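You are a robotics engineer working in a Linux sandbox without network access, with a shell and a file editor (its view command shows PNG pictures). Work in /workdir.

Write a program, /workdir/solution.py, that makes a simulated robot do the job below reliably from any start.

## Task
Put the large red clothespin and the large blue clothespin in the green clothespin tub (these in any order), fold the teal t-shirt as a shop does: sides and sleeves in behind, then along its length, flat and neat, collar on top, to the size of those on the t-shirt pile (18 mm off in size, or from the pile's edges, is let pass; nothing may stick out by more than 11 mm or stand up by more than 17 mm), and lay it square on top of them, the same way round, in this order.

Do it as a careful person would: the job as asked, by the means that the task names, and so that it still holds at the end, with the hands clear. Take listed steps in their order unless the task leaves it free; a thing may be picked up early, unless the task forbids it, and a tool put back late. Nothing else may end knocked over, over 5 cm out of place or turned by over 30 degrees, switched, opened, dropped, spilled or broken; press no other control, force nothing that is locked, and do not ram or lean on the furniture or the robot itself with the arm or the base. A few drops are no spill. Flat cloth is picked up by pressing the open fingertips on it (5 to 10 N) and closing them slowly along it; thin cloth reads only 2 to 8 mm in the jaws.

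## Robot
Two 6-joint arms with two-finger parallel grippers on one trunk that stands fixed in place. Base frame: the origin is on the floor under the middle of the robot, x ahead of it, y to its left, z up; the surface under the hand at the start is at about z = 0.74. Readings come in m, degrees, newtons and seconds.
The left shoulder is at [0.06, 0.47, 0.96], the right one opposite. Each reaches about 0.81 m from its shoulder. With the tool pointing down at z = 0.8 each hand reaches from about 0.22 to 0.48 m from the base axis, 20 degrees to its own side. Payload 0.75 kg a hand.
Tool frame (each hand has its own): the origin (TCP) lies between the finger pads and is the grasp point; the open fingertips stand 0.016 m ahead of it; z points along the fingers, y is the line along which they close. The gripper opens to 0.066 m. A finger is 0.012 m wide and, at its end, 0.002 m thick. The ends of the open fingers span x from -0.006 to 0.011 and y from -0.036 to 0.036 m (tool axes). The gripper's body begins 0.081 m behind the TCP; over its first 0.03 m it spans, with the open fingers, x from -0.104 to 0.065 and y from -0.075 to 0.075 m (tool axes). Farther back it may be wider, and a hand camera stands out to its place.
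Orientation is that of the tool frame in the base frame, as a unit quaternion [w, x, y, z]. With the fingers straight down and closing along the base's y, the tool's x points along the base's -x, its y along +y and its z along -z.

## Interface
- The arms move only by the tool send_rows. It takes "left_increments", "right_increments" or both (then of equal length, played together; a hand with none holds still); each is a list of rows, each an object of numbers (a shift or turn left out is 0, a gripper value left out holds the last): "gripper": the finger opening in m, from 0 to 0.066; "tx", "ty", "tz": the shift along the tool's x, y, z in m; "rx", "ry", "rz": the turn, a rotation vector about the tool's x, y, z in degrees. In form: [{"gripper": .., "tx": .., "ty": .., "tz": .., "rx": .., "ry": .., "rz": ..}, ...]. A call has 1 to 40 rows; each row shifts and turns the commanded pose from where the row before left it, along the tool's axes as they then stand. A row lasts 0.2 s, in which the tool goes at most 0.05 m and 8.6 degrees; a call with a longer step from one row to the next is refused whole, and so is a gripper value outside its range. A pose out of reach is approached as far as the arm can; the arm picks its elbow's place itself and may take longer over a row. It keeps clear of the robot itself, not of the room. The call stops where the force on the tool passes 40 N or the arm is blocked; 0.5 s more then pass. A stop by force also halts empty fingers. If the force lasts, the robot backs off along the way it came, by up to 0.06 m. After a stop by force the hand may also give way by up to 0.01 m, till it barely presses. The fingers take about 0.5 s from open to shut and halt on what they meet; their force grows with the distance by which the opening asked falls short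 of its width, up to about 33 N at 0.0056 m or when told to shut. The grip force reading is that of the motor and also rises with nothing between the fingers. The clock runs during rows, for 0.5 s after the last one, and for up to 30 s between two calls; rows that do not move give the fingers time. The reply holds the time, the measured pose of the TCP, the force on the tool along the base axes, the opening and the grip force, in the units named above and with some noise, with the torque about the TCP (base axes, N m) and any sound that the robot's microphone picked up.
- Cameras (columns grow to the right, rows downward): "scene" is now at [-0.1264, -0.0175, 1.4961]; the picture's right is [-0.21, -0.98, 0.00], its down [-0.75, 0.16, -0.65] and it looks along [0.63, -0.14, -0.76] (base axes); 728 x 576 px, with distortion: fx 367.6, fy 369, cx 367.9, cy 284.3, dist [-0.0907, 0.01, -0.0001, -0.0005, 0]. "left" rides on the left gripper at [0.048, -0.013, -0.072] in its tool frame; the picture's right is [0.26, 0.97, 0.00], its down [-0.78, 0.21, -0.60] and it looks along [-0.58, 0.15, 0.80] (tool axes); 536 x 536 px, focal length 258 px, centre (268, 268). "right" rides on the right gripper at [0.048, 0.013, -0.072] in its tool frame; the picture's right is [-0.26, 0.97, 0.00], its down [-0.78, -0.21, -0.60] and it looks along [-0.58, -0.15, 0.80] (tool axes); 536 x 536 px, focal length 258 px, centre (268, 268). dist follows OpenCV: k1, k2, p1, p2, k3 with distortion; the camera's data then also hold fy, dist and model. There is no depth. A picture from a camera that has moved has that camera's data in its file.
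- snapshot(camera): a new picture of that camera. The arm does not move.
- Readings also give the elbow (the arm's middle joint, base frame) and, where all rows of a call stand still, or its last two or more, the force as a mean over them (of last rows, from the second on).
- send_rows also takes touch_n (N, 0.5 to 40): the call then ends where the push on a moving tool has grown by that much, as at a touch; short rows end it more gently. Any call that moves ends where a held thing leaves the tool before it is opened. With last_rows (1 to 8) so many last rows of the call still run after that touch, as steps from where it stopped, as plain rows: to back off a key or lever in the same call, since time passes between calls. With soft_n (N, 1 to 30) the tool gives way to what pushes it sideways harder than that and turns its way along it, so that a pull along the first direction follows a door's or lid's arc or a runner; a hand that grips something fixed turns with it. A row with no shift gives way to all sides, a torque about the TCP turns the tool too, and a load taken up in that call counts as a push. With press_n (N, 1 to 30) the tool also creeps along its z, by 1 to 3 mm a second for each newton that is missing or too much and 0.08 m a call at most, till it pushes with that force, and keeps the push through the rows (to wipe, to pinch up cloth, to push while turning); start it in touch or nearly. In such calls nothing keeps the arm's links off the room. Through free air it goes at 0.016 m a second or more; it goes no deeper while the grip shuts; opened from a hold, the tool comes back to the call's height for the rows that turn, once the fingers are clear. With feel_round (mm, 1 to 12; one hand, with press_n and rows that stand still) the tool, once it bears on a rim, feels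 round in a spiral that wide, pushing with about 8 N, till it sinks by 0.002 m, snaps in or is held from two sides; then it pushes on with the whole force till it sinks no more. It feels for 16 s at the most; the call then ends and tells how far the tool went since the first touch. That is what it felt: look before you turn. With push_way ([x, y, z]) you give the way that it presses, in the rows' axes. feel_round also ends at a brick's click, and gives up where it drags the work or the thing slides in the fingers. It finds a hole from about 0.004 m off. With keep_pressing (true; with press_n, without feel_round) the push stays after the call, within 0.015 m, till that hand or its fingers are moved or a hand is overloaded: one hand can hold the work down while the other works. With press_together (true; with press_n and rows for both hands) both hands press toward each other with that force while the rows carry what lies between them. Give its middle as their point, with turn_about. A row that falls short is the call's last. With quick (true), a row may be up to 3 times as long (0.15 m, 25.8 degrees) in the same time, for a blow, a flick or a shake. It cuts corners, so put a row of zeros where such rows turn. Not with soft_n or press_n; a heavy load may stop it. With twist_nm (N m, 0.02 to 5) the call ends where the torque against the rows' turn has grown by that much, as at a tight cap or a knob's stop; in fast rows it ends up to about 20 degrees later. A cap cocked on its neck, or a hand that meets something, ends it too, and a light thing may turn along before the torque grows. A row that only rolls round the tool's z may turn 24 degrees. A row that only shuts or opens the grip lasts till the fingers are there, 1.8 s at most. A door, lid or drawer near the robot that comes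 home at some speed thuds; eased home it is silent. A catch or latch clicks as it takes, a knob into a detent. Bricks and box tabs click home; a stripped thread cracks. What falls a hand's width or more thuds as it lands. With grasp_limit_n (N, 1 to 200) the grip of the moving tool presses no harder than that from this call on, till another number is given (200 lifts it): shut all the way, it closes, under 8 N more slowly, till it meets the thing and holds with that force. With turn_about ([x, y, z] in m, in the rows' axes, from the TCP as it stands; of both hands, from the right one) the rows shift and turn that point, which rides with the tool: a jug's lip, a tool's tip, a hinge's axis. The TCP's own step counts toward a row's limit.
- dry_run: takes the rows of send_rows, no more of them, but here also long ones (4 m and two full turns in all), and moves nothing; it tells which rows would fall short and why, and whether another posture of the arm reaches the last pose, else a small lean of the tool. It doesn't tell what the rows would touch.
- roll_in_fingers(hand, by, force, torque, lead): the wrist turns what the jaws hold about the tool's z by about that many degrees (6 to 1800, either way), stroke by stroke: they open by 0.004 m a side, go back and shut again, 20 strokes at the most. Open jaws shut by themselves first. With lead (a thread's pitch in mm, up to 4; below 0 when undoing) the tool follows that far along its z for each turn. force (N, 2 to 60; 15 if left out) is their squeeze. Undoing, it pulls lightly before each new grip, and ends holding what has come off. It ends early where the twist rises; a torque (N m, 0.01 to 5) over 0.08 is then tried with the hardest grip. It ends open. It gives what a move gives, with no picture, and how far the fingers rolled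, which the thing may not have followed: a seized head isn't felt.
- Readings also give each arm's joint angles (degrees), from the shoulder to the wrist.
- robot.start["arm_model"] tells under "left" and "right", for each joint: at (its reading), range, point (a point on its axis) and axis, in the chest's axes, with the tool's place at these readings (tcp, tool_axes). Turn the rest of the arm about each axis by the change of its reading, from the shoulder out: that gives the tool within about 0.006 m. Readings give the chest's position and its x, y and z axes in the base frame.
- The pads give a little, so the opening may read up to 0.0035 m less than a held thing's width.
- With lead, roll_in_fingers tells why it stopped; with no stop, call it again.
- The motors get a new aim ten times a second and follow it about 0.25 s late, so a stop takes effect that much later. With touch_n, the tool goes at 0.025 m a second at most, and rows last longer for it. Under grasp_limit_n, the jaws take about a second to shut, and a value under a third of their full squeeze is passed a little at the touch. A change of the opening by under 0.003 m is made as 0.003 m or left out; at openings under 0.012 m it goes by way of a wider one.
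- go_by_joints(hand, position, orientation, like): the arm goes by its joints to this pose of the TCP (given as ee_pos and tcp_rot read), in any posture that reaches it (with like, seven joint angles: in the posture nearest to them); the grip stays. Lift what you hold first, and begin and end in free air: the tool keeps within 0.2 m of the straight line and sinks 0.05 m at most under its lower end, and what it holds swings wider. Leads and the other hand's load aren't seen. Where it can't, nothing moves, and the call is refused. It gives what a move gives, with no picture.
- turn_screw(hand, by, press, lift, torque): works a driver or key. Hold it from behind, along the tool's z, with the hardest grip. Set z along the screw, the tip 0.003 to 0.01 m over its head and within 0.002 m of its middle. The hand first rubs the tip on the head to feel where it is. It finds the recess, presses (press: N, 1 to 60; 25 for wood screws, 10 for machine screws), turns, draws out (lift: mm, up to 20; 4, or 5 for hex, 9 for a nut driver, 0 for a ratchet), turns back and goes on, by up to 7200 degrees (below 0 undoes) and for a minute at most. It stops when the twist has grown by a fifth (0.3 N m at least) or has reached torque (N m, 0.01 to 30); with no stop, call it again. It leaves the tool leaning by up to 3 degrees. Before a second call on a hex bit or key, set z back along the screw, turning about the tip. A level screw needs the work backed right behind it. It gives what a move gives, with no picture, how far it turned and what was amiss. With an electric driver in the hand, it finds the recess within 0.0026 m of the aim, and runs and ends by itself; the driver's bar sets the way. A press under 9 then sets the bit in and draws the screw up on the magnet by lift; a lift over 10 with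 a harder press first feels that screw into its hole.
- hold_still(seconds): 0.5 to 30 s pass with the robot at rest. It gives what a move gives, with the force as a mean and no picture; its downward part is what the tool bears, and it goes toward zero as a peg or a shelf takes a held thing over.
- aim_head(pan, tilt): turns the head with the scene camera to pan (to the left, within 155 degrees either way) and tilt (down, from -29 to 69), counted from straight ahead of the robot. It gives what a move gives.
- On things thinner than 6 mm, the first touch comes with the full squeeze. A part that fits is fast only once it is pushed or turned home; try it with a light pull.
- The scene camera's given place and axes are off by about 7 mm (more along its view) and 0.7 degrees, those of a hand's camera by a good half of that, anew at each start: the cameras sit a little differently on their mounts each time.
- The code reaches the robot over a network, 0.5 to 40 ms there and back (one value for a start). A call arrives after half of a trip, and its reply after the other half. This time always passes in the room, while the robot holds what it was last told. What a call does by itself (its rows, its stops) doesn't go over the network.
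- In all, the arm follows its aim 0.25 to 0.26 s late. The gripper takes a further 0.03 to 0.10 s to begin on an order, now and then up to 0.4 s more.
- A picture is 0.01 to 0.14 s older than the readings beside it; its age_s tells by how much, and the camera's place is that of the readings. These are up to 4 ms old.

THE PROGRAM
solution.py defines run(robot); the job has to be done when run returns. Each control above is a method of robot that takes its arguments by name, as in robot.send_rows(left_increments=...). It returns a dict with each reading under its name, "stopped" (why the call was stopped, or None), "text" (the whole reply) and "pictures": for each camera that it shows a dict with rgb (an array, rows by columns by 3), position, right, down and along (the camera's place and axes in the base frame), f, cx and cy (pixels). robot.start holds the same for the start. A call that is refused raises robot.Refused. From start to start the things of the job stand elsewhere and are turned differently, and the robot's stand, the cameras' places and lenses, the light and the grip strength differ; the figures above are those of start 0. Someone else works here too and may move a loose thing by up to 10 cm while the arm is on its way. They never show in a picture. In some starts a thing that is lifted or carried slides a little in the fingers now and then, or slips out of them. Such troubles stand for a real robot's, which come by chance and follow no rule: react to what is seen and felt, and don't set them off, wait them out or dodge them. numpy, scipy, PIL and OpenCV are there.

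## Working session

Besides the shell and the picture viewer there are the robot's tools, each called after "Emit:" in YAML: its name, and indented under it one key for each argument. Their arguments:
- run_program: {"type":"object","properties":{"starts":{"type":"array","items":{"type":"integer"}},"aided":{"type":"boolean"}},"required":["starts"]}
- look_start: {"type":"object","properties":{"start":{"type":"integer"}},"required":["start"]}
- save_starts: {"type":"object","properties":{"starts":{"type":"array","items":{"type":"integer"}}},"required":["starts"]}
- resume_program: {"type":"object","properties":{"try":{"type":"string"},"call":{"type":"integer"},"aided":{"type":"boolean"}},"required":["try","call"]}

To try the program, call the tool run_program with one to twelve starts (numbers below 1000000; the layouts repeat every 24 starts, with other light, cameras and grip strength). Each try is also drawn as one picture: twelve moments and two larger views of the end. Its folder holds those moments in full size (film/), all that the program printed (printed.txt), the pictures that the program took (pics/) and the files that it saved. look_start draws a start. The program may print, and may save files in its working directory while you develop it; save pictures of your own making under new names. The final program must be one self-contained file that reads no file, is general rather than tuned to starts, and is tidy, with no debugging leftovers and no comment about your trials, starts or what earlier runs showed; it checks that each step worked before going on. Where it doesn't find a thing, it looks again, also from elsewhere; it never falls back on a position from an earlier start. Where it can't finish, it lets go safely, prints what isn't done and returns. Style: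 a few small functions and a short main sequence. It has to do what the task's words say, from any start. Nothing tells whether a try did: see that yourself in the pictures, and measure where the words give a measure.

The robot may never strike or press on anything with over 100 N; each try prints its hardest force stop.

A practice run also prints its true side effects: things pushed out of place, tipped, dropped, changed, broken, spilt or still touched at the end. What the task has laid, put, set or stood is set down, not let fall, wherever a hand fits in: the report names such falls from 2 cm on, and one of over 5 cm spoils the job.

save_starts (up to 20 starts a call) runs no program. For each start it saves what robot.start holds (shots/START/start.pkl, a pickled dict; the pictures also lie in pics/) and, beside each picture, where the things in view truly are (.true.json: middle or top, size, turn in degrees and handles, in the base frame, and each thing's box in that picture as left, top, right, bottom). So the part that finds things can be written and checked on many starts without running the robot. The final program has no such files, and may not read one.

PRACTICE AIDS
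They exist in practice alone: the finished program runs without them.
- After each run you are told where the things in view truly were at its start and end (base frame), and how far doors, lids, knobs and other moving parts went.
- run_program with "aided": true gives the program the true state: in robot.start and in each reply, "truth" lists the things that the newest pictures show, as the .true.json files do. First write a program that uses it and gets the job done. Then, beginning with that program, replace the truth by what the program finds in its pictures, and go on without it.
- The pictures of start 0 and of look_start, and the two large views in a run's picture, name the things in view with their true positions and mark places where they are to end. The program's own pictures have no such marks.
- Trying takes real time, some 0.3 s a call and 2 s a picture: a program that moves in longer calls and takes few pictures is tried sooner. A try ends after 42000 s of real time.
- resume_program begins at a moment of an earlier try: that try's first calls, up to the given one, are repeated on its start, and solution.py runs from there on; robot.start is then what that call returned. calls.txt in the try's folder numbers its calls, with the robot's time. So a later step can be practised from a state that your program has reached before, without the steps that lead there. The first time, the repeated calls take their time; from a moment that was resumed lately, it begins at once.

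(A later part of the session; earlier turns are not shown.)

```bash
cd /workdir; for s in 5 23 6; do echo == $s; awk '/>> stow_pin/,/>> carry_tub/' runs/024_start$s/log.txt | grep -v -E 'snap' | cut -c1-130 | head -34; done; COLS=6 python3 dev/view.py 024 5,23,6 @stowpinL0,@stowpinL1 0.2 0.8 -0.33 0.33 0.0025
```

```text
== 5
>> stow_pin [{'left': 0.59, 'near': 0.285, 'strip': [0.409, 0.14, 0.0], 'y': 0.0}, 'red', -0.014]
<< locate [[0.556, 0.268, 0.0], 62]
<< in_tub False
<< locate [[0.288, 0.3, 0.0], 40]
#9 t=12.7 r=14 l [0.291 0.3   0.85 ] [40  1  0] err=[3 0 3] F=[-0.7, 1.5, 1.9] w=0.0451
<< locate [[0.288, 0.294, 0.0], 34]
#11 t=14.0 r=15 l [0.294 0.293 0.797] [35  1  0] err=[ 6 -1  5] F=[1.7, -0.8, 3.9] w=0.0451
<< locate [[0.286, 0.29, 0.0], 36]
#13 t=16.9 r=18 l [0.281 0.295 0.828] [36  0  1] err=[-1  5 -4] F=[-1.0, 1.9, -5.1] w=0.0154
#14 t=18.8 r=20 l [0.565 0.261 0.829] [61  0  0] err=[-3  0  0] F=[-13.2, 3.7, 0.3] w=0.0154
<< locate [[0.554, 0.258, 0.0], 62]
#16 t=21.2 r=22 l [0.565 0.256 0.834] [62 -2  1] err=[ -3   4 -15] F=[-0.9, 0.7, -4.8] w=0.0253
<< in_tub True
#18 t=23.8 r=24 l [0.332 0.498 1.   ] [0 0 0] err=[ 3 -2  0] F=[5.7, -0.1, 1.8] w=0.0253
>> stow_pin [{'left': 0.59, 'near': 0.285, 'strip': [0.409, 0.14, 0.0], 'y': 0.0}, 'blue', 0.014]
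<< locate [[0.56, 0.256, 0.0], 62]
<< in_tub False
<< locate [[0.388, 0.234, 0.0], -90]
#21 t=28.5 r=32 l [0.387 0.238 0.848] [-90   0   0] err=[-1  4  1] F=[-7.0, 4.8, 0.8] w=0.0433
<< locate [[0.388, 0.234, 0.0], -94]
#23 t=29.8 r=34 l [0.393 0.234 0.798] [-93   1   0] err=[5 0 6] F=[1.6, -1.7, 1.9] w=0.0433
<< locate [[0.384, 0.234, 0.0], -96]
#25 t=32.7 r=36 l [0.379 0.24  0.824] [-96  -1   1] err=[-2  6 -8] F=[-0.5, 1.4, -5.1] w=0.0154
#26 t=37.2 r=40 l [0.545 0.261 0.829] [61 -1  0] err=[-3 -1  0] F=[-12.2, 5.6, 0.9] w=0.0154
<< locate [[0.558, 0.256, 0.0], 60]
#28 t=39.4 r=44 l [0.542 0.263 0.835] [60 -2  1] err=[ -5  -1 -14] F=[-1.3, 1.0, -4.9] w=0.0255
<< in_tub True
#30 t=42.0 r=46 l [0.332 0.5   1.001] [0 0 0] err=[2 0 1] F=[6.7, -0.1, 2.1] w=0.0255
<< locate [[0.558, 0.256, 0.0], 62]
>> carry_tub [{'left': 0.59, 'near': 0.285, 'strip': [0.409, 0.14, 0.0], 'y': 0.0}, [0.658, 0.43, 0.0]]
== 23
>> stow_pin [{'left': 0.594, 'near': 0.285, 'strip': [0.413, 0.14, 0.0], 'y': 0.0}, 'red', -0.014]
<< locate [[0.47, 0.23, 0.0], -90]
<< in_tub False
<< locate [[0.302, 0.318, 0.0], -46]
#9 t=12.7 r=13 l [0.305 0.316 0.85 ] [-45   1   0] err=[ 3 -2  4] F=[-0.5, -0.3, 2.9] w=0.0452
<< locate [[0.292, 0.338, 0.0], -44]
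#11 t=14.0 r=15 l [0.296 0.336 0.799] [-44   1   0] err=[ 3 -2  7] F=[0.3, -1.1, 2.7] w=0.0452
<< locate [[0.296, 0.34, 0.0], -44]
#13 t=16.9 r=18 l [0.292 0.344 0.829] [-44   0   0] err=[-2  2 -3] F=[-1.8, -0.2, -4.5] w=0.0151
#14 t=18.7 r=20 l [0.456 0.234 0.828] [-89   0   0] err=[-1  4 -1] F=[-7.2, 4.5, -0.1] w=0.0151
<< locate [[0.466, 0.254, 0.0], -90]
#16 t=20.8 r=22 l [0.452 0.254 0.84 ] [-90  -1   1] err=[-1  3 -9] F=[-0.2, 1.2, -4.5] w=0.0252
<< in_tub True
#18 t=24.2 r=25 l [0.331 0.5   0.999] [-1  0  0] err=[ 1 -1 -1] F=[6.7, 0.4, 0.6] w=0.0252
>> stow_pin [{'left': 0.594, 'near': 0.285, 'strip': [0.413, 0.14, 0.0], 'y': 0.0}, 'blue', 0.014]
<< locate [[0.464, 0.252, 0.0], -90]
<< in_tub False
<< locate [[0.274, 0.24, 0.0], -86]
#21 t=28.6 r=30 l [0.275 0.242 0.847] [-86   0   1] err=[1 2 0] F=[-3.3, 4.1, 1.3] w=0.0452
<< locate [[0.268, 0.238, 0.0], -82]
#23 t=29.9 r=31 l [0.274 0.237 0.796] [-82   1   0] err=[ 6 -1  4] F=[2.3, -0.7, 3.7] w=0.0452
<< locate [[0.27, 0.24, 0.0], -84]
#25 t=32.9 r=34 l [0.267 0.245 0.826] [-84   0   1] err=[ 0  5 -6] F=[-0.4, -0.8, -4.9] w=0.0151
#26 t=34.6 r=36 l [0.476 0.254 0.831] [-90   0   0] err=[-2  2  2] F=[-7.4, 3.8, 1.4] w=0.0151
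<< locate [[0.466, 0.254, 0.0], -90]
#28 t=36.9 r=39 l [0.478 0.254 0.839] [-90  -1   1] err=[ -3   1 -10] F=[-0.4, 0.9, -3.9] w=0.0252
<< in_tub True
#30 t=40.3 r=42 l [0.334 0.496 1.001] [0 0 0] err=[ 4 -4  1] F=[7.2, 0.7, 1.5] w=0.0252
<< locate [[0.462, 0.252, 0.0], -90]
>> carry_tub [{'left': 0.594, 'near': 0.285, 'strip': [0.413, 0.14, 0.0], 'y': 0.0}, [0.658, 0.43, 0.0]]
== 6
>> stow_pin [{'left': 0.508, 'near': 0.285, 'strip': [0.435, 0.14, 0.0], 'y': 0.0}, 'red', -0.014]
<< locate [[0.578, 0.09, 0.0], 58]
<< in_tub False
<< locate [[0.324, 0.124, 0.0], -90]
#9 t=13.6 r=14 l [0.322 0.125 0.847] [-90   0   0] err=[-2  1  0] F=[-5.3, 7.5, 1.3] w=0.0441
<< locate [[0.322, 0.122, 0.0], -86]
#11 t=14.9 r=15 l [0.324 0.122 0.796] [-86   1  -1] err=[2 0 4] F=[2.5, -1.4, 1.9] w=0.0441
<< locate [[0.324, 0.124, 0.0], -86]
#13 t=17.8 r=18 l [0.32  0.127 0.824] [-86  -1   1] err=[-3  3 -8] F=[-0.2, 0.8, -4.4] w=0.0152
#14 t=19.5 r=20 l [0.566 0.096 0.823] [-122   10   -8] err=[-2  0 -6] F=[-14.6, 10.8, 0.3] w=0.0148
<< locate [[0.582, 0.092, 0.0], 56]
#16 t=21.8 r=22 l [0.571 0.096 0.827] [-124   11   -9] err=[ -3  -2 -22] F=[0.9, -0.9, -3.7] w=0.0251
<< in_tub True
#18 t=26.0 r=25 l [0.332 0.496 0.995] [-1  0 -1] err=[ 3 -4 -5] F=[7.1, 0.7, 1.9] w=0.0251
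>> stow_pin [{'left': 0.508, 'near': 0.285, 'strip': [0.435, 0.14, 0.0], 'y': 0.0}, 'blue', 0.014]
<< locate [[0.576, 0.092, 0.0], 58]
<< in_tub False
<< locate [[0.39, 0.198, 0.0], -90]
#21 t=31.1 r=33 l [0.389 0.202 0.849] [-89   0   0] err=[-1  4  2] F=[-6.7, 5.6, 0.4] w=0.046
<< locate [[0.394, 0.198, 0.0], -90]
#23 t=32.4 r=34 l [0.398 0.196 0.796] [-90   0  -1] err=[ 4 -3  4] F=[1.7, -0.9, 2.5] w=0.046
<< locate [[0.394, 0.202, 0.0], -90]
#25 t=35.3 r=37 l [0.388 0.204 0.824] [-90  -1   1] err=[-4  0 -8] F=[-0.6, 1.2, -4.8] w=0.0148
#26 t=37.0 r=39 l [0.585 0.079 0.826] [-122   17  -13] err=[-6 -3 -3] F=[-15.9, 10.4, 0.5] w=0.0148
<< locate [[0.582, 0.096, 0.0], 54]
#28 t=43.5 r=45 l [0.569 0.103 0.832] [54 11 -8] err=[ -6  -2 -17] F=[9.6, -6.1, -3.9] w=0.0251
<< in_tub True
#30 t=46.7 r=47 l [0.33  0.496 0.994] [ 0  0 -1] err=[ 0 -4 -6] F=[6.0, 1.3, 1.0] w=0.0251
<< locate [[0.578, 0.094, 0.0], 58]
>> carry_tub [{'left': 0.508, 'near': 0.285, 'strip': [0.435, 0.14, 0.0], 'y': 0.0}, [0.659, 0.428, 0.0]]
```

```bash
cd /workdir && wc -l src/*.py dev/*.py && cat src/a_geometry.py
```

```text
   153 src/a_geometry.py
   200 src/b_sight.py
   205 src/c_arms.py
   366 src/d_shirt.py
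    27 dev/cam.py
    31 dev/chain.py
    14 dev/crop.py
   145 dev/e.py
   182 dev/e014.py
   274 dev/e015.py
   217 dev/e016.py
   281 dev/e017.py
   145 dev/e018.py
   168 dev/e019.py
    35 dev/fake.py
    74 dev/hooks.py
    55 dev/lib0.py
   190 dev/lib1.py
   258 dev/lib2.py
   302 dev/lib3.py
   401 dev/lib4.py
     2 dev/mk.py
    15 dev/mont.py
    25 dev/pk.py
    51 dev/t.py
    17 dev/trailview.py
    16 dev/truthof.py
    32 dev/view.py
    52 dev/x.py
  3933 total
"""Puts the clothespins in their tub, then spreads the t-shirt, folds it and lays it on the pile.

A pose is [x, y, z, yaw, lean along x, lean along y], in m and degrees; with no lean the fingers point down.
A shirt's frame has its origin in the middle of the hem, u toward the collar and v across.
"""
import re
from contextlib import suppress

import cv2
import numpy as np
from scipy.spatial import cKDTree
from scipy.spatial.transform import Rotation as Rot

TABLE, PILE_TOP = 0.74, 0.781
BODY_WIDTH, SHIRT_LENGTH = 0.345, 0.485
PILE_LENGTH, PILE_WIDTH = 0.244, 0.215
# The shirt with its sides folded in: its width and direction, and how far in from its edges it is held.
STRIP_WIDTH, STRIP_ANGLE, INSET, BITE = 0.206, -80, 0.036, 0.056
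FAR_FOLD = {'left': 0.084, 'right': 0.091}
HANDS = ('left', 'right')
SIDE = {'left': 1, 'right': -1}
OTHER = {'left': 'right', 'right': 'left'}
SHOULDER = {h: np.array([0.06, 0.47 * s, 0.96]) for h, s in SIDE.items()}
DOWN = Rot.from_matrix(np.diag([-1.0, 1.0, -1.0]))
UP = np.array([0.0, 0.0, 1.0])
FINGERTIPS = np.array([0.002, 0.0, 0.016])
# Lowest hue, highest hue and least saturation.
COLOURS = {'red': (-15, 12, 0.3), 'orange': (14, 27, 0.42), 'green': (110, 155, 0.33),
           'teal': (162, 203, 0.22), 'blue': (212, 240, 0.33)}
# Length, width, foot and top of the rigid things, by their colour.
THINGS = {'red': (0.084, 0.018, 0.745, 0.753), 'blue': (0.084, 0.018, 0.745, 0.753),
          'green': (0.124, 0.094, 0.744, 0.778)}
CELL = 0.002
GRID = np.stack(np.meshgrid(np.arange(0.1, 1.0, CELL), np.arange(-1.0, 0.75, CELL), [0.0], indexing='ij'), -1)[:, :, 0]


class Miss(Exception):
    """A step did not work."""


def need(condition, what):
    if not condition:
        raise Miss(what)


# ---------------------------------------------------------------- geometry

def unit(angle):
    return np.array([np.cos(np.radians(angle)), np.sin(np.radians(angle)), 0.0])


def heading(vector):
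    return np.degrees(np.arctan2(vector[1], vector[0]))


def near_angle(angle, to, period=180.0):
    return to + (angle - to + period / 2) % period - period / 2


def at(point, z):
    return np.array([point[0], point[1], z], float)


def apart(p, q):
    return np.hypot(p[0] - q[0], p[1] - q[1])


def radial(hand, point):
    return heading(at(point, 0) - SHOULDER[hand])


def rot(pose):
    return Rot.from_rotvec([pose[5], -pose[4], 0], degrees=True) * Rot.from_euler('z', pose[3], degrees=True) * DOWN


def pose_at(point, yaw, lean=0.0, toward=0.0):
    return np.array([*point, yaw, *(lean * unit(toward))[:2]], float)


def pose_from(hand, point, turn):
    z = turn.apply(UP)
    pose = pose_at(point, 0, np.degrees(np.arccos(np.clip(-z[2], -1, 1))), heading(z))
    pose[3] = near_angle(-np.degrees((rot(pose).inv() * turn).as_rotvec()[2]), radial(hand, point), 360)
    return pose


def shifted(pose, by):
    return pose + np.array([*by, 0, 0, 0])


def tips(pose):
    return pose[:3] + rot(pose).apply(FINGERTIPS)


def tips_over(pose, point):
    return shifted(pose, at(point, 0) - at(tips(pose), 0))


def landed(pose, opening, z):
    """The pose at the height at which its lowest fingertip is at z."""
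    corners = rot(pose).apply([[x, y * opening / 2, 0.016] for x in (-0.006, 0.011) for y in (-1, 1)])
    return shifted(pose, UP * (z - corners[:, 2].min() - pose[2]))


def strain(hand, pose):
    """Above zero where the wrist is out of reach or the upper arm would lie too low."""
    wrist = pose[:3] - rot(pose).apply(UP * 0.2) - SHOULDER[hand]
    far = np.linalg.norm(wrist)
    upper_arm = np.arcsin(wrist[2] / far) + np.arccos(min((far ** 2 + 0.0035) / (0.6116 * far), 1))
    return max(far - 0.588, (np.radians(11) - upper_arm) * 0.05)


def moved(hand, pose, by=(0, 0, 0), toward=None):
    """The shifted pose, leaning as much more as its reach takes."""
    pose = shifted(pose, by)
    degree = pose_at([0, 0, 0], 0, 1, radial(hand, pose) if toward is None else toward)
    while strain(hand, pose) > max(0, strain(hand, pose + degree)):
        pose = pose + degree
    return pose


def reach(hand, point, yaw=None, lean=0.0, toward=None):
    toward = radial(hand, point) if toward is None else toward
    return moved(hand, pose_at(point, radial(hand, point) if yaw is None else yaw, lean, toward), toward=toward)


def pair(middle, span, angle, z, yaws=None, lean=0):
    """Both hands on a level line that points from the right one to the left one at this angle."""
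    return {h: reach(h, at(at(middle, 0) + unit(angle) * s * span / 2, z), yaws and yaws[h], lean)
            for h, s in SIDE.items()}


def straddling(hand, point, angle, out, pitch, cost):
    """The fingertips on a point, closing along angle and leaning out and back, as nearly as the wrist allows."""
    give = np.stack(np.meshgrid(np.arange(-30, 73, 3), np.arange(-39, 55, 3), np.arange(-20, 21, 5)), -1).reshape(-1, 3)
    tries = give[np.argsort(np.linalg.norm(give * cost, axis=1))] + [out, pitch, angle]
    yaw = -90 * SIDE[hand]
    for some in np.split(tries, [30, 600]):
        turns = Rot.from_euler('xyz', some * [-SIDE[hand], -1, 1], degrees=True) * rot(pose_at(point, yaw))
        wrist = point - turns.apply(UP * 0.216) - SHOULDER[hand]
        far, way = np.linalg.norm(wrist, axis=1), np.arctan2(wrist[:, 1], wrist[:, 0])
        slope = np.arcsin(wrist[:, 2] / far) - np.arccos(np.minimum((far ** 2 - 0.0035) / (0.6 * far), 1))
        forearm = Rot.from_euler('ZY', np.c_[way, -np.pi / 2 - slope]) * DOWN
        roll, bend, twist = (forearm.inv() * turns).as_euler('ZYZ', degrees=True).T
        fits = (far < 0.588) & (turns.apply(UP)[:, 2] < -0.1) & (abs(roll) < 105)
        fits &= (bend * np.cos(np.radians(roll)) > 12) | (bend > 42)
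        fits &= abs(near_angle(-twist, angle + yaw - np.degrees(way), 360)) < 166
        for i in np.flatnonzero(fits):
            pose = pose_from(hand, point - turns[i].apply(FINGERTIPS), turns[i])
            if strain(hand, pose) <= 0:
                return pose
    return reach(hand, point, angle + yaw)
```

```bash
cd /workdir && cat src/b_sight.py
```

```text
# ---------------------------------------------------------------- pictures

def white_of(rgb):
    least = rgb.min(2)
    return np.median(rgb[least >= np.percentile(least, 95)], axis=0).astype(np.float32)


def project(pic, points):
    rays = np.asarray(points, float) - pic['position']
    depth = np.maximum(rays @ pic['along'], 1e-3)
    x, y = rays @ pic['right'] / depth, rays @ pic['down'] / depth
    k1, k2, p1, p2, k3 = pic.get('dist', np.zeros(5))
    r2 = np.minimum(x * x + y * y, 4.0)
    gain = 1 + r2 * (k1 + r2 * (k2 + r2 * k3))
    x, y = x * gain + 2 * p1 * x * y + p2 * (r2 + 2 * x * x), y * gain + 2 * p2 * x * y + p1 * (r2 + 2 * y * y)
    return np.stack([pic['cx'] + pic['f'] * x, pic['cy'] + pic.get('fy', pic['f']) * y], -1)


def view_of(pic, points):
    """The white-balanced colours that the picture shows at a grid of points."""
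    pixels = project(pic, points).astype(np.float32)
    return cv2.remap(pic['rgb'].astype(np.float32) / pic['white'], pixels[..., 0], pixels[..., 1], cv2.INTER_LINEAR)


def square(half, step):
    steps = np.arange(-half, half + 1) * step
    return np.stack(np.meshgrid(steps, steps, [0.0], indexing='ij'), -1)[:, :, 0]


def signs(pic, points, colour):
    """1 where the points have this colour, -1 where they show the bare table and 0 where something else is seen."""
    low, high, least = COLOURS[colour]
    hue, sat, val = cv2.split(cv2.cvtColor(cv2.GaussianBlur(view_of(pic, points), (0, 0), 0.8), cv2.COLOR_RGB2HSV))
    coloured = ((hue - low) % 360 < high - low) & (sat > least) & (val > 0.08)
    return np.where(coloured, 1, -1 * ((val > 0.3) & (sat <= least))).astype(np.float32)


def table_edges(pic):
    """The x of the table's front edge and the y of its left edge."""
    view = view_of(pic, GRID + UP * TABLE)
    white = (view.min(2) > 0.6) & (view.min(2) > 0.8 * view.max(2))
    front = np.argmax(white[:, abs(GRID[0, :, 1] + 0.1) < 0.4].mean(1) > 0.3)
    left = np.flatnonzero(white[front + 10:front + 200].mean(0) > 0.3).max(initial=0)
    return GRID[front, 0, 0], GRID[0, left, 1]


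def footprint(pic, colour, points):
    """The signs of a rigid thing's colour, with its gaps filled and its height taken out."""
    _, width, *heights = THINGS[colour]
    brush = cv2.getStructuringElement(cv2.MORPH_ELLIPSE, (2 * int(width / 4 / CELL) + 1,) * 2)
    layers = [signs(pic, points + UP * z, colour) for z in heights]
    return np.minimum(*(np.where(cv2.morphologyEx(layer.clip(0), cv2.MORPH_CLOSE, brush), 1, layer) for layer in layers))


def beyond(cells, colour, yaw):
    """How far the cells lie outside a rigid thing that stands in their middle."""
    length, width = THINGS[colour][:2]
    return np.maximum(abs(cells @ unit(yaw)) - length / 2, abs(cells @ unit(yaw + 90)) - width / 2)


def locate(pic, colour, points, least=0.4):
    """Middle and yaw of the rigid thing of this colour, or None: a rectangle is fitted to what is seen of it."""
    seen = footprint(pic, colour, points)

    def fit(yaw):
        out = beyond(square(45, CELL), colour, yaw)
        inside, around = (np.float32(band / band.sum()) for band in (abs(out + 0.006) < 0.006, abs(out - 0.006) < 0.006))
        score = cv2.filter2D(seen, -1, inside - around) * (cv2.filter2D(seen.clip(0), -1, inside) > 0.15)
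        return score.max() / 2, yaw, score.argmax()

    rough = max(map(fit, range(-90, 90, 12)))[1]
    score, yaw, cell = max(map(fit, range(rough - 8, rough + 9, 2)))
    return (points.reshape(-1, 3)[cell], yaw) if score > least else None


def in_tub(pic, tub, colour):
    cells = square(50, CELL)
    return (signs(pic, at(tub[0], 0.756) + cells, colour)[beyond(cells, 'green', tub[1]) < -0.004] > 0).sum() > 50


def offset(scene, close, point, colour):
    """How far from its place in the scene picture a hand's camera finds what lies round this point."""
    wide, narrow = signs(scene, point + square(65, 0.001), colour), signs(close, point + square(40, 0.001), colour)
    weight = np.exp(-(square(40, 1) ** 2).sum(2) / 1250).astype(np.float32)
    score = cv2.matchTemplate(cv2.GaussianBlur(wide, (0, 0), 2), narrow * weight, cv2.TM_CCORR)
    score /= (abs(narrow) * weight).sum() + 1
    best = (score - 1e-4 * (square(25, 1) ** 2).sum(2)).argmax()
    return -square(25, 0.001).reshape(-1, 3)[best] * (score.flat[best] > 0.7)


def mount_error(pic, pose, opening):
    """How far a hand's camera sits from its given place, told from where it sees the open fingertips."""
    rgb = cv2.GaussianBlur(pic['rgb'].astype(np.float32), (0, 0), 1.0) / white_of(pic['rgb'])
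    dark = ((rgb.max(2) < 0.36) & (np.ptp(rgb, axis=2) < 0.06)).astype(np.uint8)
    labels = cv2.connectedComponents(cv2.morphologyEx(dark, cv2.MORPH_OPEN, np.ones((3, 3))))[1]
    rows, columns = np.nonzero(np.isin(labels, labels[400][labels[400] > 0]))
    if not len(rows):
        return np.zeros(3)
    terms, shifts = [], []
    for side in (-1, 1):
        end = pose[:3] + rot(pose).apply([0.0066, side * (opening / 2 + 0.0011), 0.016])
        pixel = project(pic, end)
        score = np.where(np.hypot(columns - pixel[0], rows - pixel[1]) < 35, -rows - side * 0.6 * columns, -1e4)
        apex = score > score.max() - 1.5
        terms += [[-pic['f'], 0, pixel[0] - pic['cx']], [0, -pic['f'], pixel[1] - pic['cy']]]
        shifts += list(([columns[apex].mean(), rows[apex].mean()] - pixel) * ((end - pic['position']) @ pic['along']))
    error, misfit = np.linalg.lstsq(terms, shifts, rcond=None)[:2]
    return error if misfit[0] < 0.16 else np.zeros(3)


# ---------------------------------------------------------------- the shirt's outline

def cloth(pic, z=TABLE + 0.004, colour='teal', points=GRID):
    """The outline of the largest cloth of this colour, taken to lie at this height."""
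    mask = (signs(pic, points + UP * z, colour) > 0).astype(np.uint8)
    line = max(cv2.findContours(mask, cv2.RETR_EXTERNAL, cv2.CHAIN_APPROX_NONE)[0], key=cv2.contourArea, default=[])
    need(len(line) > 100, f'the {colour} t-shirt is not seen')
    return points[line[:, 0, 1], line[:, 0, 0]]


def box(outline):
    """Middle and yaw of the rectangle round a folded shirt whose collar points away from the robot."""
    middle, _, angle = cv2.minAreaRect(outline[:, :2].astype(np.float32))
    return at(middle, 0), near_angle(angle, 0, 90)


def area(outline):
    return cv2.contourArea(outline[:, :2].astype(np.float32))


def tip(outline, angle, depth=0.01):
    along = outline @ unit(angle)
    return outline[along > along.max() - depth].mean(0)


def inward(point, outline, by):
    way = outline.mean(0) - point
    return point + way / np.linalg.norm(way) * by


def ends(outline, origin, angle, aside):
    """Where a line along this angle, so far to the left of the origin, enters and leaves the outline."""
    off = abs((outline - origin) @ unit(angle + 90) - aside)
    along = (outline[off < off.min() + 0.005] - origin) @ unit(angle)
    return along.min(), along.max()


def hem_angle(outline):
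    """The direction from hem to collar and how badly the outline's end there fits an open hem."""
    tree = cKDTree(outline)
    shape = np.array([(0, v) for v in np.linspace(-1, 1, 11)] + [(u, v) for u in np.linspace(0.03, 0.15, 5) for v in (-1, 1)])

    def misfit(angle):
        u, v = unit(angle), unit(angle + 90)
        start = np.percentile(outline @ u, 5)
        across = outline[outline @ u < start + 0.1] @ v
        origin = u * start + v * (across.max() + across.min()) / 2
        return tree.query(origin + shape[:, :1] * u + shape[:, 1:] * v * 0.168)[0].mean()

    angle = min(range(-270, 90, 3), key=misfit)
    return angle, misfit(angle)


def side_line(outline, angle, side, low=0.04, high=0.19):
    """The hem end and the direction of the shirt's left (1) or right (-1) edge, as seen from the hem."""
    for _ in range(3):
        u, v = outline @ unit(angle), outline @ unit(angle + 90)
        start = np.percentile(u, 6)
        band = (u > start + low) & (u < start + high)
        need(band.any(), 'the t-shirt has no straight edge')
        band &= side * (v - (v[band].max() + v[band].min()) / 2) > 0
        angle += np.degrees(np.polyfit(u[band], v[band], 1)[0])
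    return unit(angle) * np.percentile(outline @ unit(angle), 6) + unit(angle + 90) * np.median(outline[band] @ unit(angle + 90)), angle


def collar(outline, origin, angle):
    """The middle between the collar's two points, or None where they do not stand out."""
    u, v = (outline - origin) @ unit(angle), (outline - origin) @ unit(angle + 90)
    sides = [outline[(s * v > 0.025) & (s * v < 0.085) & (u > SHIRT_LENGTH - 0.03)] for s in (1, -1)]
    if not all(map(len, sides)):
        return None
    a, b = (tip(side, angle, 0.003) for side in sides)
    middle = (a + b) / 2
    notch = (middle - origin) @ unit(angle) - ends(outline, origin, angle, (middle - origin) @ unit(angle + 90))[1]
    return middle if 0.085 < apart(a, b) < 0.13 and notch > 0.007 and abs((a - b) @ unit(angle)) < 0.025 else None


def front_rib(pic, neck, angle):
    """How much darker than the chest the arc is on which the collar's rib lies on the front."""
    arc = np.radians(np.linspace(-55, 55, 23))[:, None]
    radii = np.r_[np.linspace(-0.013, -0.003, 6), np.linspace(0.004, 0.018, 6)]

    def contrast(depth, aside):
        u, v = -(depth + radii) * np.cos(arc), aside + (0.064 + radii) * np.sin(arc)
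        grey = view_of(pic, at(neck, TABLE + 0.005) + u[..., None] * unit(angle) + v[..., None] * unit(angle + 90))[..., 1]
        return np.median(1 - grey[:, :6].mean(1) / grey[:, 6:].mean(1))

    return max(contrast(depth, aside) for depth in np.arange(0.066, 0.086, 0.003) for aside in (-0.005, 0, 0.005))
```

```bash
cd /workdir && cat src/c_arms.py
```

```text
# ---------------------------------------------------------------- the arms

def leg(poses, opening=None, step=0.045, rows=1):
    """A straight move of hands to their poses; hands that are only named stay where they are."""
    return poses if isinstance(poses, dict) else dict.fromkeys(poses), opening, step, rows


def rows_needed(start, goal, step):
    way = np.linspace(start, goal, 5)
    turn = 4 * max(np.degrees((rot(a).inv() * rot(b)).magnitude()) for a, b in zip(way, way[1:]))
    return int(np.ceil(max(np.linalg.norm((goal - start)[:3]) / step, turn / 8)))


def row(start, goal):
    back = rot(start).inv()
    numbers = *back.apply((goal - start)[:3]), *(back * rot(goal)).as_rotvec(degrees=True)
    return dict(zip(('tx', 'ty', 'tz', 'rx', 'ry', 'rz'), map(float, numbers)))


class Arms:
    """The robot, with the poses that it was last told and what is known of its cameras' errors."""

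    def __init__(self, robot):
        self.robot, self.reading, self.errors = robot, robot.start, []
        self.aim = {h: self.pose(h) for h in HANDS}
        pictures = robot.start['pictures']
        self.white = {camera: white_of(pic['rgb']) for camera, pic in pictures.items()}
        self.mount = {h: mount_error(pictures[h], self.pose(h), self.width(h)) for h in HANDS}

    def pose(self, hand):
        turn = Rot.from_quat(np.roll(self.reading[hand + '_tcp_rot'], -1))
        return pose_from(hand, self.reading[hand + '_ee_pos'], turn)

    def width(self, hand):
        return min(self.reading[hand + '_grip_width'], 0.066)

    def holds(self, hand):
        return 0.0008 < self.width(hand) < 0.02

    def look(self, camera='scene'):
        pic = {**self.robot.snapshot(camera=camera)['pictures'][camera], 'camera': camera, 'white': self.white[camera]}
        if camera == 'scene':
            error = np.median(self.errors[-7:] or [np.zeros(3)], axis=0)
        else:
            error = self.mount[camera] @ [pic['right'], pic['down'], pic['along']]
        return {**pic, 'error': error, 'position': pic['position'] + error}

    def learn(self, pic, off):
        """Notes that a hand found a thing so far from where the picture showed it."""
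        if pic['camera'] == 'scene' and np.linalg.norm(off) < 0.035:
            self.errors.append(pic['error'] + off)

    def play(self, *legs):
        """Plays the legs one after the other; a leg that is out of reach is followed as far as it goes."""
        rows = {h: [] for h in HANDS if any(h in poses for poses, *_ in legs)}
        widths, ends_at = {h: self.width(h) for h in rows}, [0]
        for poses, opening, step, count in legs:
            goals = {h: self.aim[h] if poses.get(h) is None else poses[h] for h in rows}
            count = max(count, *(rows_needed(self.aim[h], goals[h], step) for h in rows))
            for h in rows:
                way = np.linspace(self.aim[h], goals[h], count + 1)
                rows[h] += map(row, way, way[1:])
                if h in poses and opening is not None and abs(opening - widths[h]) > 0.001:
                    for one, width in zip(rows[h][-count:], np.linspace(widths[h], opening, count + 1)[1:]):
                        one['gripper'] = widths[h] = float(width)
            self.aim.update(goals)
            ends_at.append(ends_at[-1] + count)
        for first in range(0, ends_at[-1], 40):
            self.reading = self.robot.send_rows(**{h + '_increments': rows[h][first:first + 40] for h in rows})
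            short = re.search(r'out of reach.*?row (\d+)', self.reading['text'])
            if short or self.reading['stopped']:
                self.aim.update({h: self.pose(h) for h in rows})
                need(not self.reading['stopped'], self.reading['stopped'])
                done = np.searchsorted(ends_at, first + int(short[1]))
                return self.play(leg(list(legs[done - 1][0]), legs[done - 1][1]), *legs[done:])


def raised(poses, by):
    return {h: moved(h, pose, UP * by) for h, pose in poses.items()}


def park(arms, hands=HANDS):
    arms.play(leg(raised({h: arms.aim[h] for h in hands}, 0.07)),
              leg({h: pose_at([0.33, 0.5 * SIDE[h], 1.0], 0) for h in hands}))


def let_go(arms, opening=0.035, hands=HANDS):
    arms.play(leg({h: shifted(arms.aim[h], UP * 0.003) for h in hands}, opening, rows=2))
    park(arms, hands)


def trail(arms, hand):
    """Lets the cloth hang from one hand and draws it out over the table toward that hand's side."""
    side, yaw = SIDE[hand], arms.aim[hand][3]
    way = ((0.44, 0.05, 1.0), (0.42, -0.07, 1.28), (0.42, -0.07, 1.28), (0.4, 0.17, 1.07), (0.38, 0.38, 0.86))
    arms.play(*(leg({hand: reach(hand, [x, y * side, z], near_angle(yaw, -40 * side, 360), 20)}, rows=2) for x, y, z in way))


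def put_down(arms):
    """After a miss: lowers whatever is still held, lets go and clears the view."""
    holding = [h for h in HANDS if arms.holds(h)]
    with suppress(Miss):
        if len(holding) == 1 and arms.aim[holding[0]][2] > 0.87:
            let_go(arms, hands=[OTHER[holding[0]]])
            trail(arms, holding[0])
        if holding:
            arms.play(leg({h: moved(h, arms.aim[h], UP * min(0, 0.765 - arms.aim[h][2])) for h in holding}, step=0.02))
    with suppress(Miss):
        let_go(arms)


def attempt(arms, tries, step, *args):
    for tries_left in reversed(range(tries)):
        try:
            return step(arms, *args)
        except Miss:
            put_down(arms)
            if not tries_left:
                raise


# ---------------------------------------------------------------- clothespins and tub

def find(arms, colour, site):
    """A picture that shows a rigid thing, and its place; the hands' cameras help where the head's does not see it."""
    for camera in ('scene', *HANDS):
        if camera in HANDS:
            arms.play(leg({camera: reach(camera, [0.42, 0.22 * SIDE[camera], 1.05], 0)}))
        pic = arms.look(camera)
        if camera in HANDS:
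            park(arms, [camera])
        place = locate(pic, colour, GRID[:, GRID[0, :, 1] < site.left])
        if place:
            return pic, place
    raise Miss(f'nothing {colour} is seen')


def take(arms, pose, lift, thinnest):
    poses = {'left': shifted(pose, at(arms.aim['left'] - arms.pose('left'), 0) * 0.5)}
    arms.play(leg(raised(poses, 0.03)), leg(poses, step=0.015), leg(['left'], 0.0), leg(raised(poses, lift), step=0.03))
    need(thinnest < arms.width('left') < 0.022, 'the grip is empty')


def take_pin(arms, site, colour):
    """Comes down on a clothespin, looking at it again from two heights, and lifts it."""
    def on_pin(middle, yaw):
        return reach('left', at(middle, 0.757), near_angle(yaw, radial('left', middle)))

    pic, seen = find(arms, colour, site)
    pin = seen
    for height in (0.09, 0.035):
        poses = {'left': on_pin(*pin)}
        arms.play(leg(raised(poses, 0.09), 0.045), leg(raised(poses, height)))
        pin = locate(arms.look('left'), colour, pin[0] + square(90, CELL))
        need(pin, f'the {colour} clothespin is not where it was seen')
    arms.learn(pic, pin[0] - seen[0])
    take(arms, on_pin(*pin), 0.075, 0.01)


def over_tub(arms, site, tub, pose_for, opening=None):
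    """Brings the left hand over the tub and follows it if it has been moved meanwhile."""
    for _ in range(4):
        arms.play(leg(raised({'left': pose_for(*tub)}, 0.07), opening))
        before, tub = tub, locate(arms.look(), 'green', tub[0] + square(100, CELL), 0.3)
        if tub is None:
            arms.play(leg({'left': reach('left', [0.32, site.left - 0.08, 0.85])}))
            tub = find(arms, 'green', site)[1]
        elif apart(before[0], tub[0]) < 0.025 and abs(near_angle(before[1] - tub[1], 0)) < 15:
            return tub
    raise Miss('the tub is not where it was seen')


def stow_pin(arms, site, colour, aside):
    def in_lane(middle, yaw):
        yaw = near_angle(yaw, radial('left', middle))
        pose = reach('left', at(middle + unit(yaw + 90) * aside, 0.759), yaw)
        return moved('left', pose, at(pose[4:], 0) * 0.0002)

    pic, tub = find(arms, 'green', site)
    if in_tub(pic, tub, colour):
        return
    take_pin(arms, site, colour)
    tub = over_tub(arms, site, tub, in_lane)
    need(arms.holds('left'), f'the {colour} clothespin slipped out')
    poses = {'left': shifted(in_lane(*tub), at(arms.aim['left'] - arms.pose('left'), 0) * 0.5)}
    arms.play(leg(raised(poses, 0.06)), leg(poses, step=0.02), leg(['left'], 0.025), leg(raised(poses, 0.09)))
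    need(in_tub(arms.look('left'), tub, colour), f'the {colour} clothespin is not in the tub')
    park(arms, ['left'])


def carry_tub(arms, site, goal):
    """Carries the tub by its nearer long wall, just clear of the table."""
    def on_wall(middle, yaw):
        way = radial('left', (middle + goal) / 2)
        wall = middle - unit(near_angle(yaw + 90, way)) * 0.046
        pose = moved('left', reach('left', at(wall, 0.777), near_angle(yaw, way)), goal - middle)
        return shifted(pose, middle - goal)

    tub = over_tub(arms, site, find(arms, 'green', site)[1], on_wall, 0.035)
    take(arms, on_wall(*tub), 0.015, 0.0008)
    poses = {'left': shifted(on_wall(*tub), goal - tub[0])}
    arms.play(leg(raised(poses, 0.015), step=0.03), leg(poses))
    let_go(arms, hands=['left'])
    need(apart(find(arms, 'green', site)[1][0], goal) < 0.035, 'the tub is not where it should be')
```

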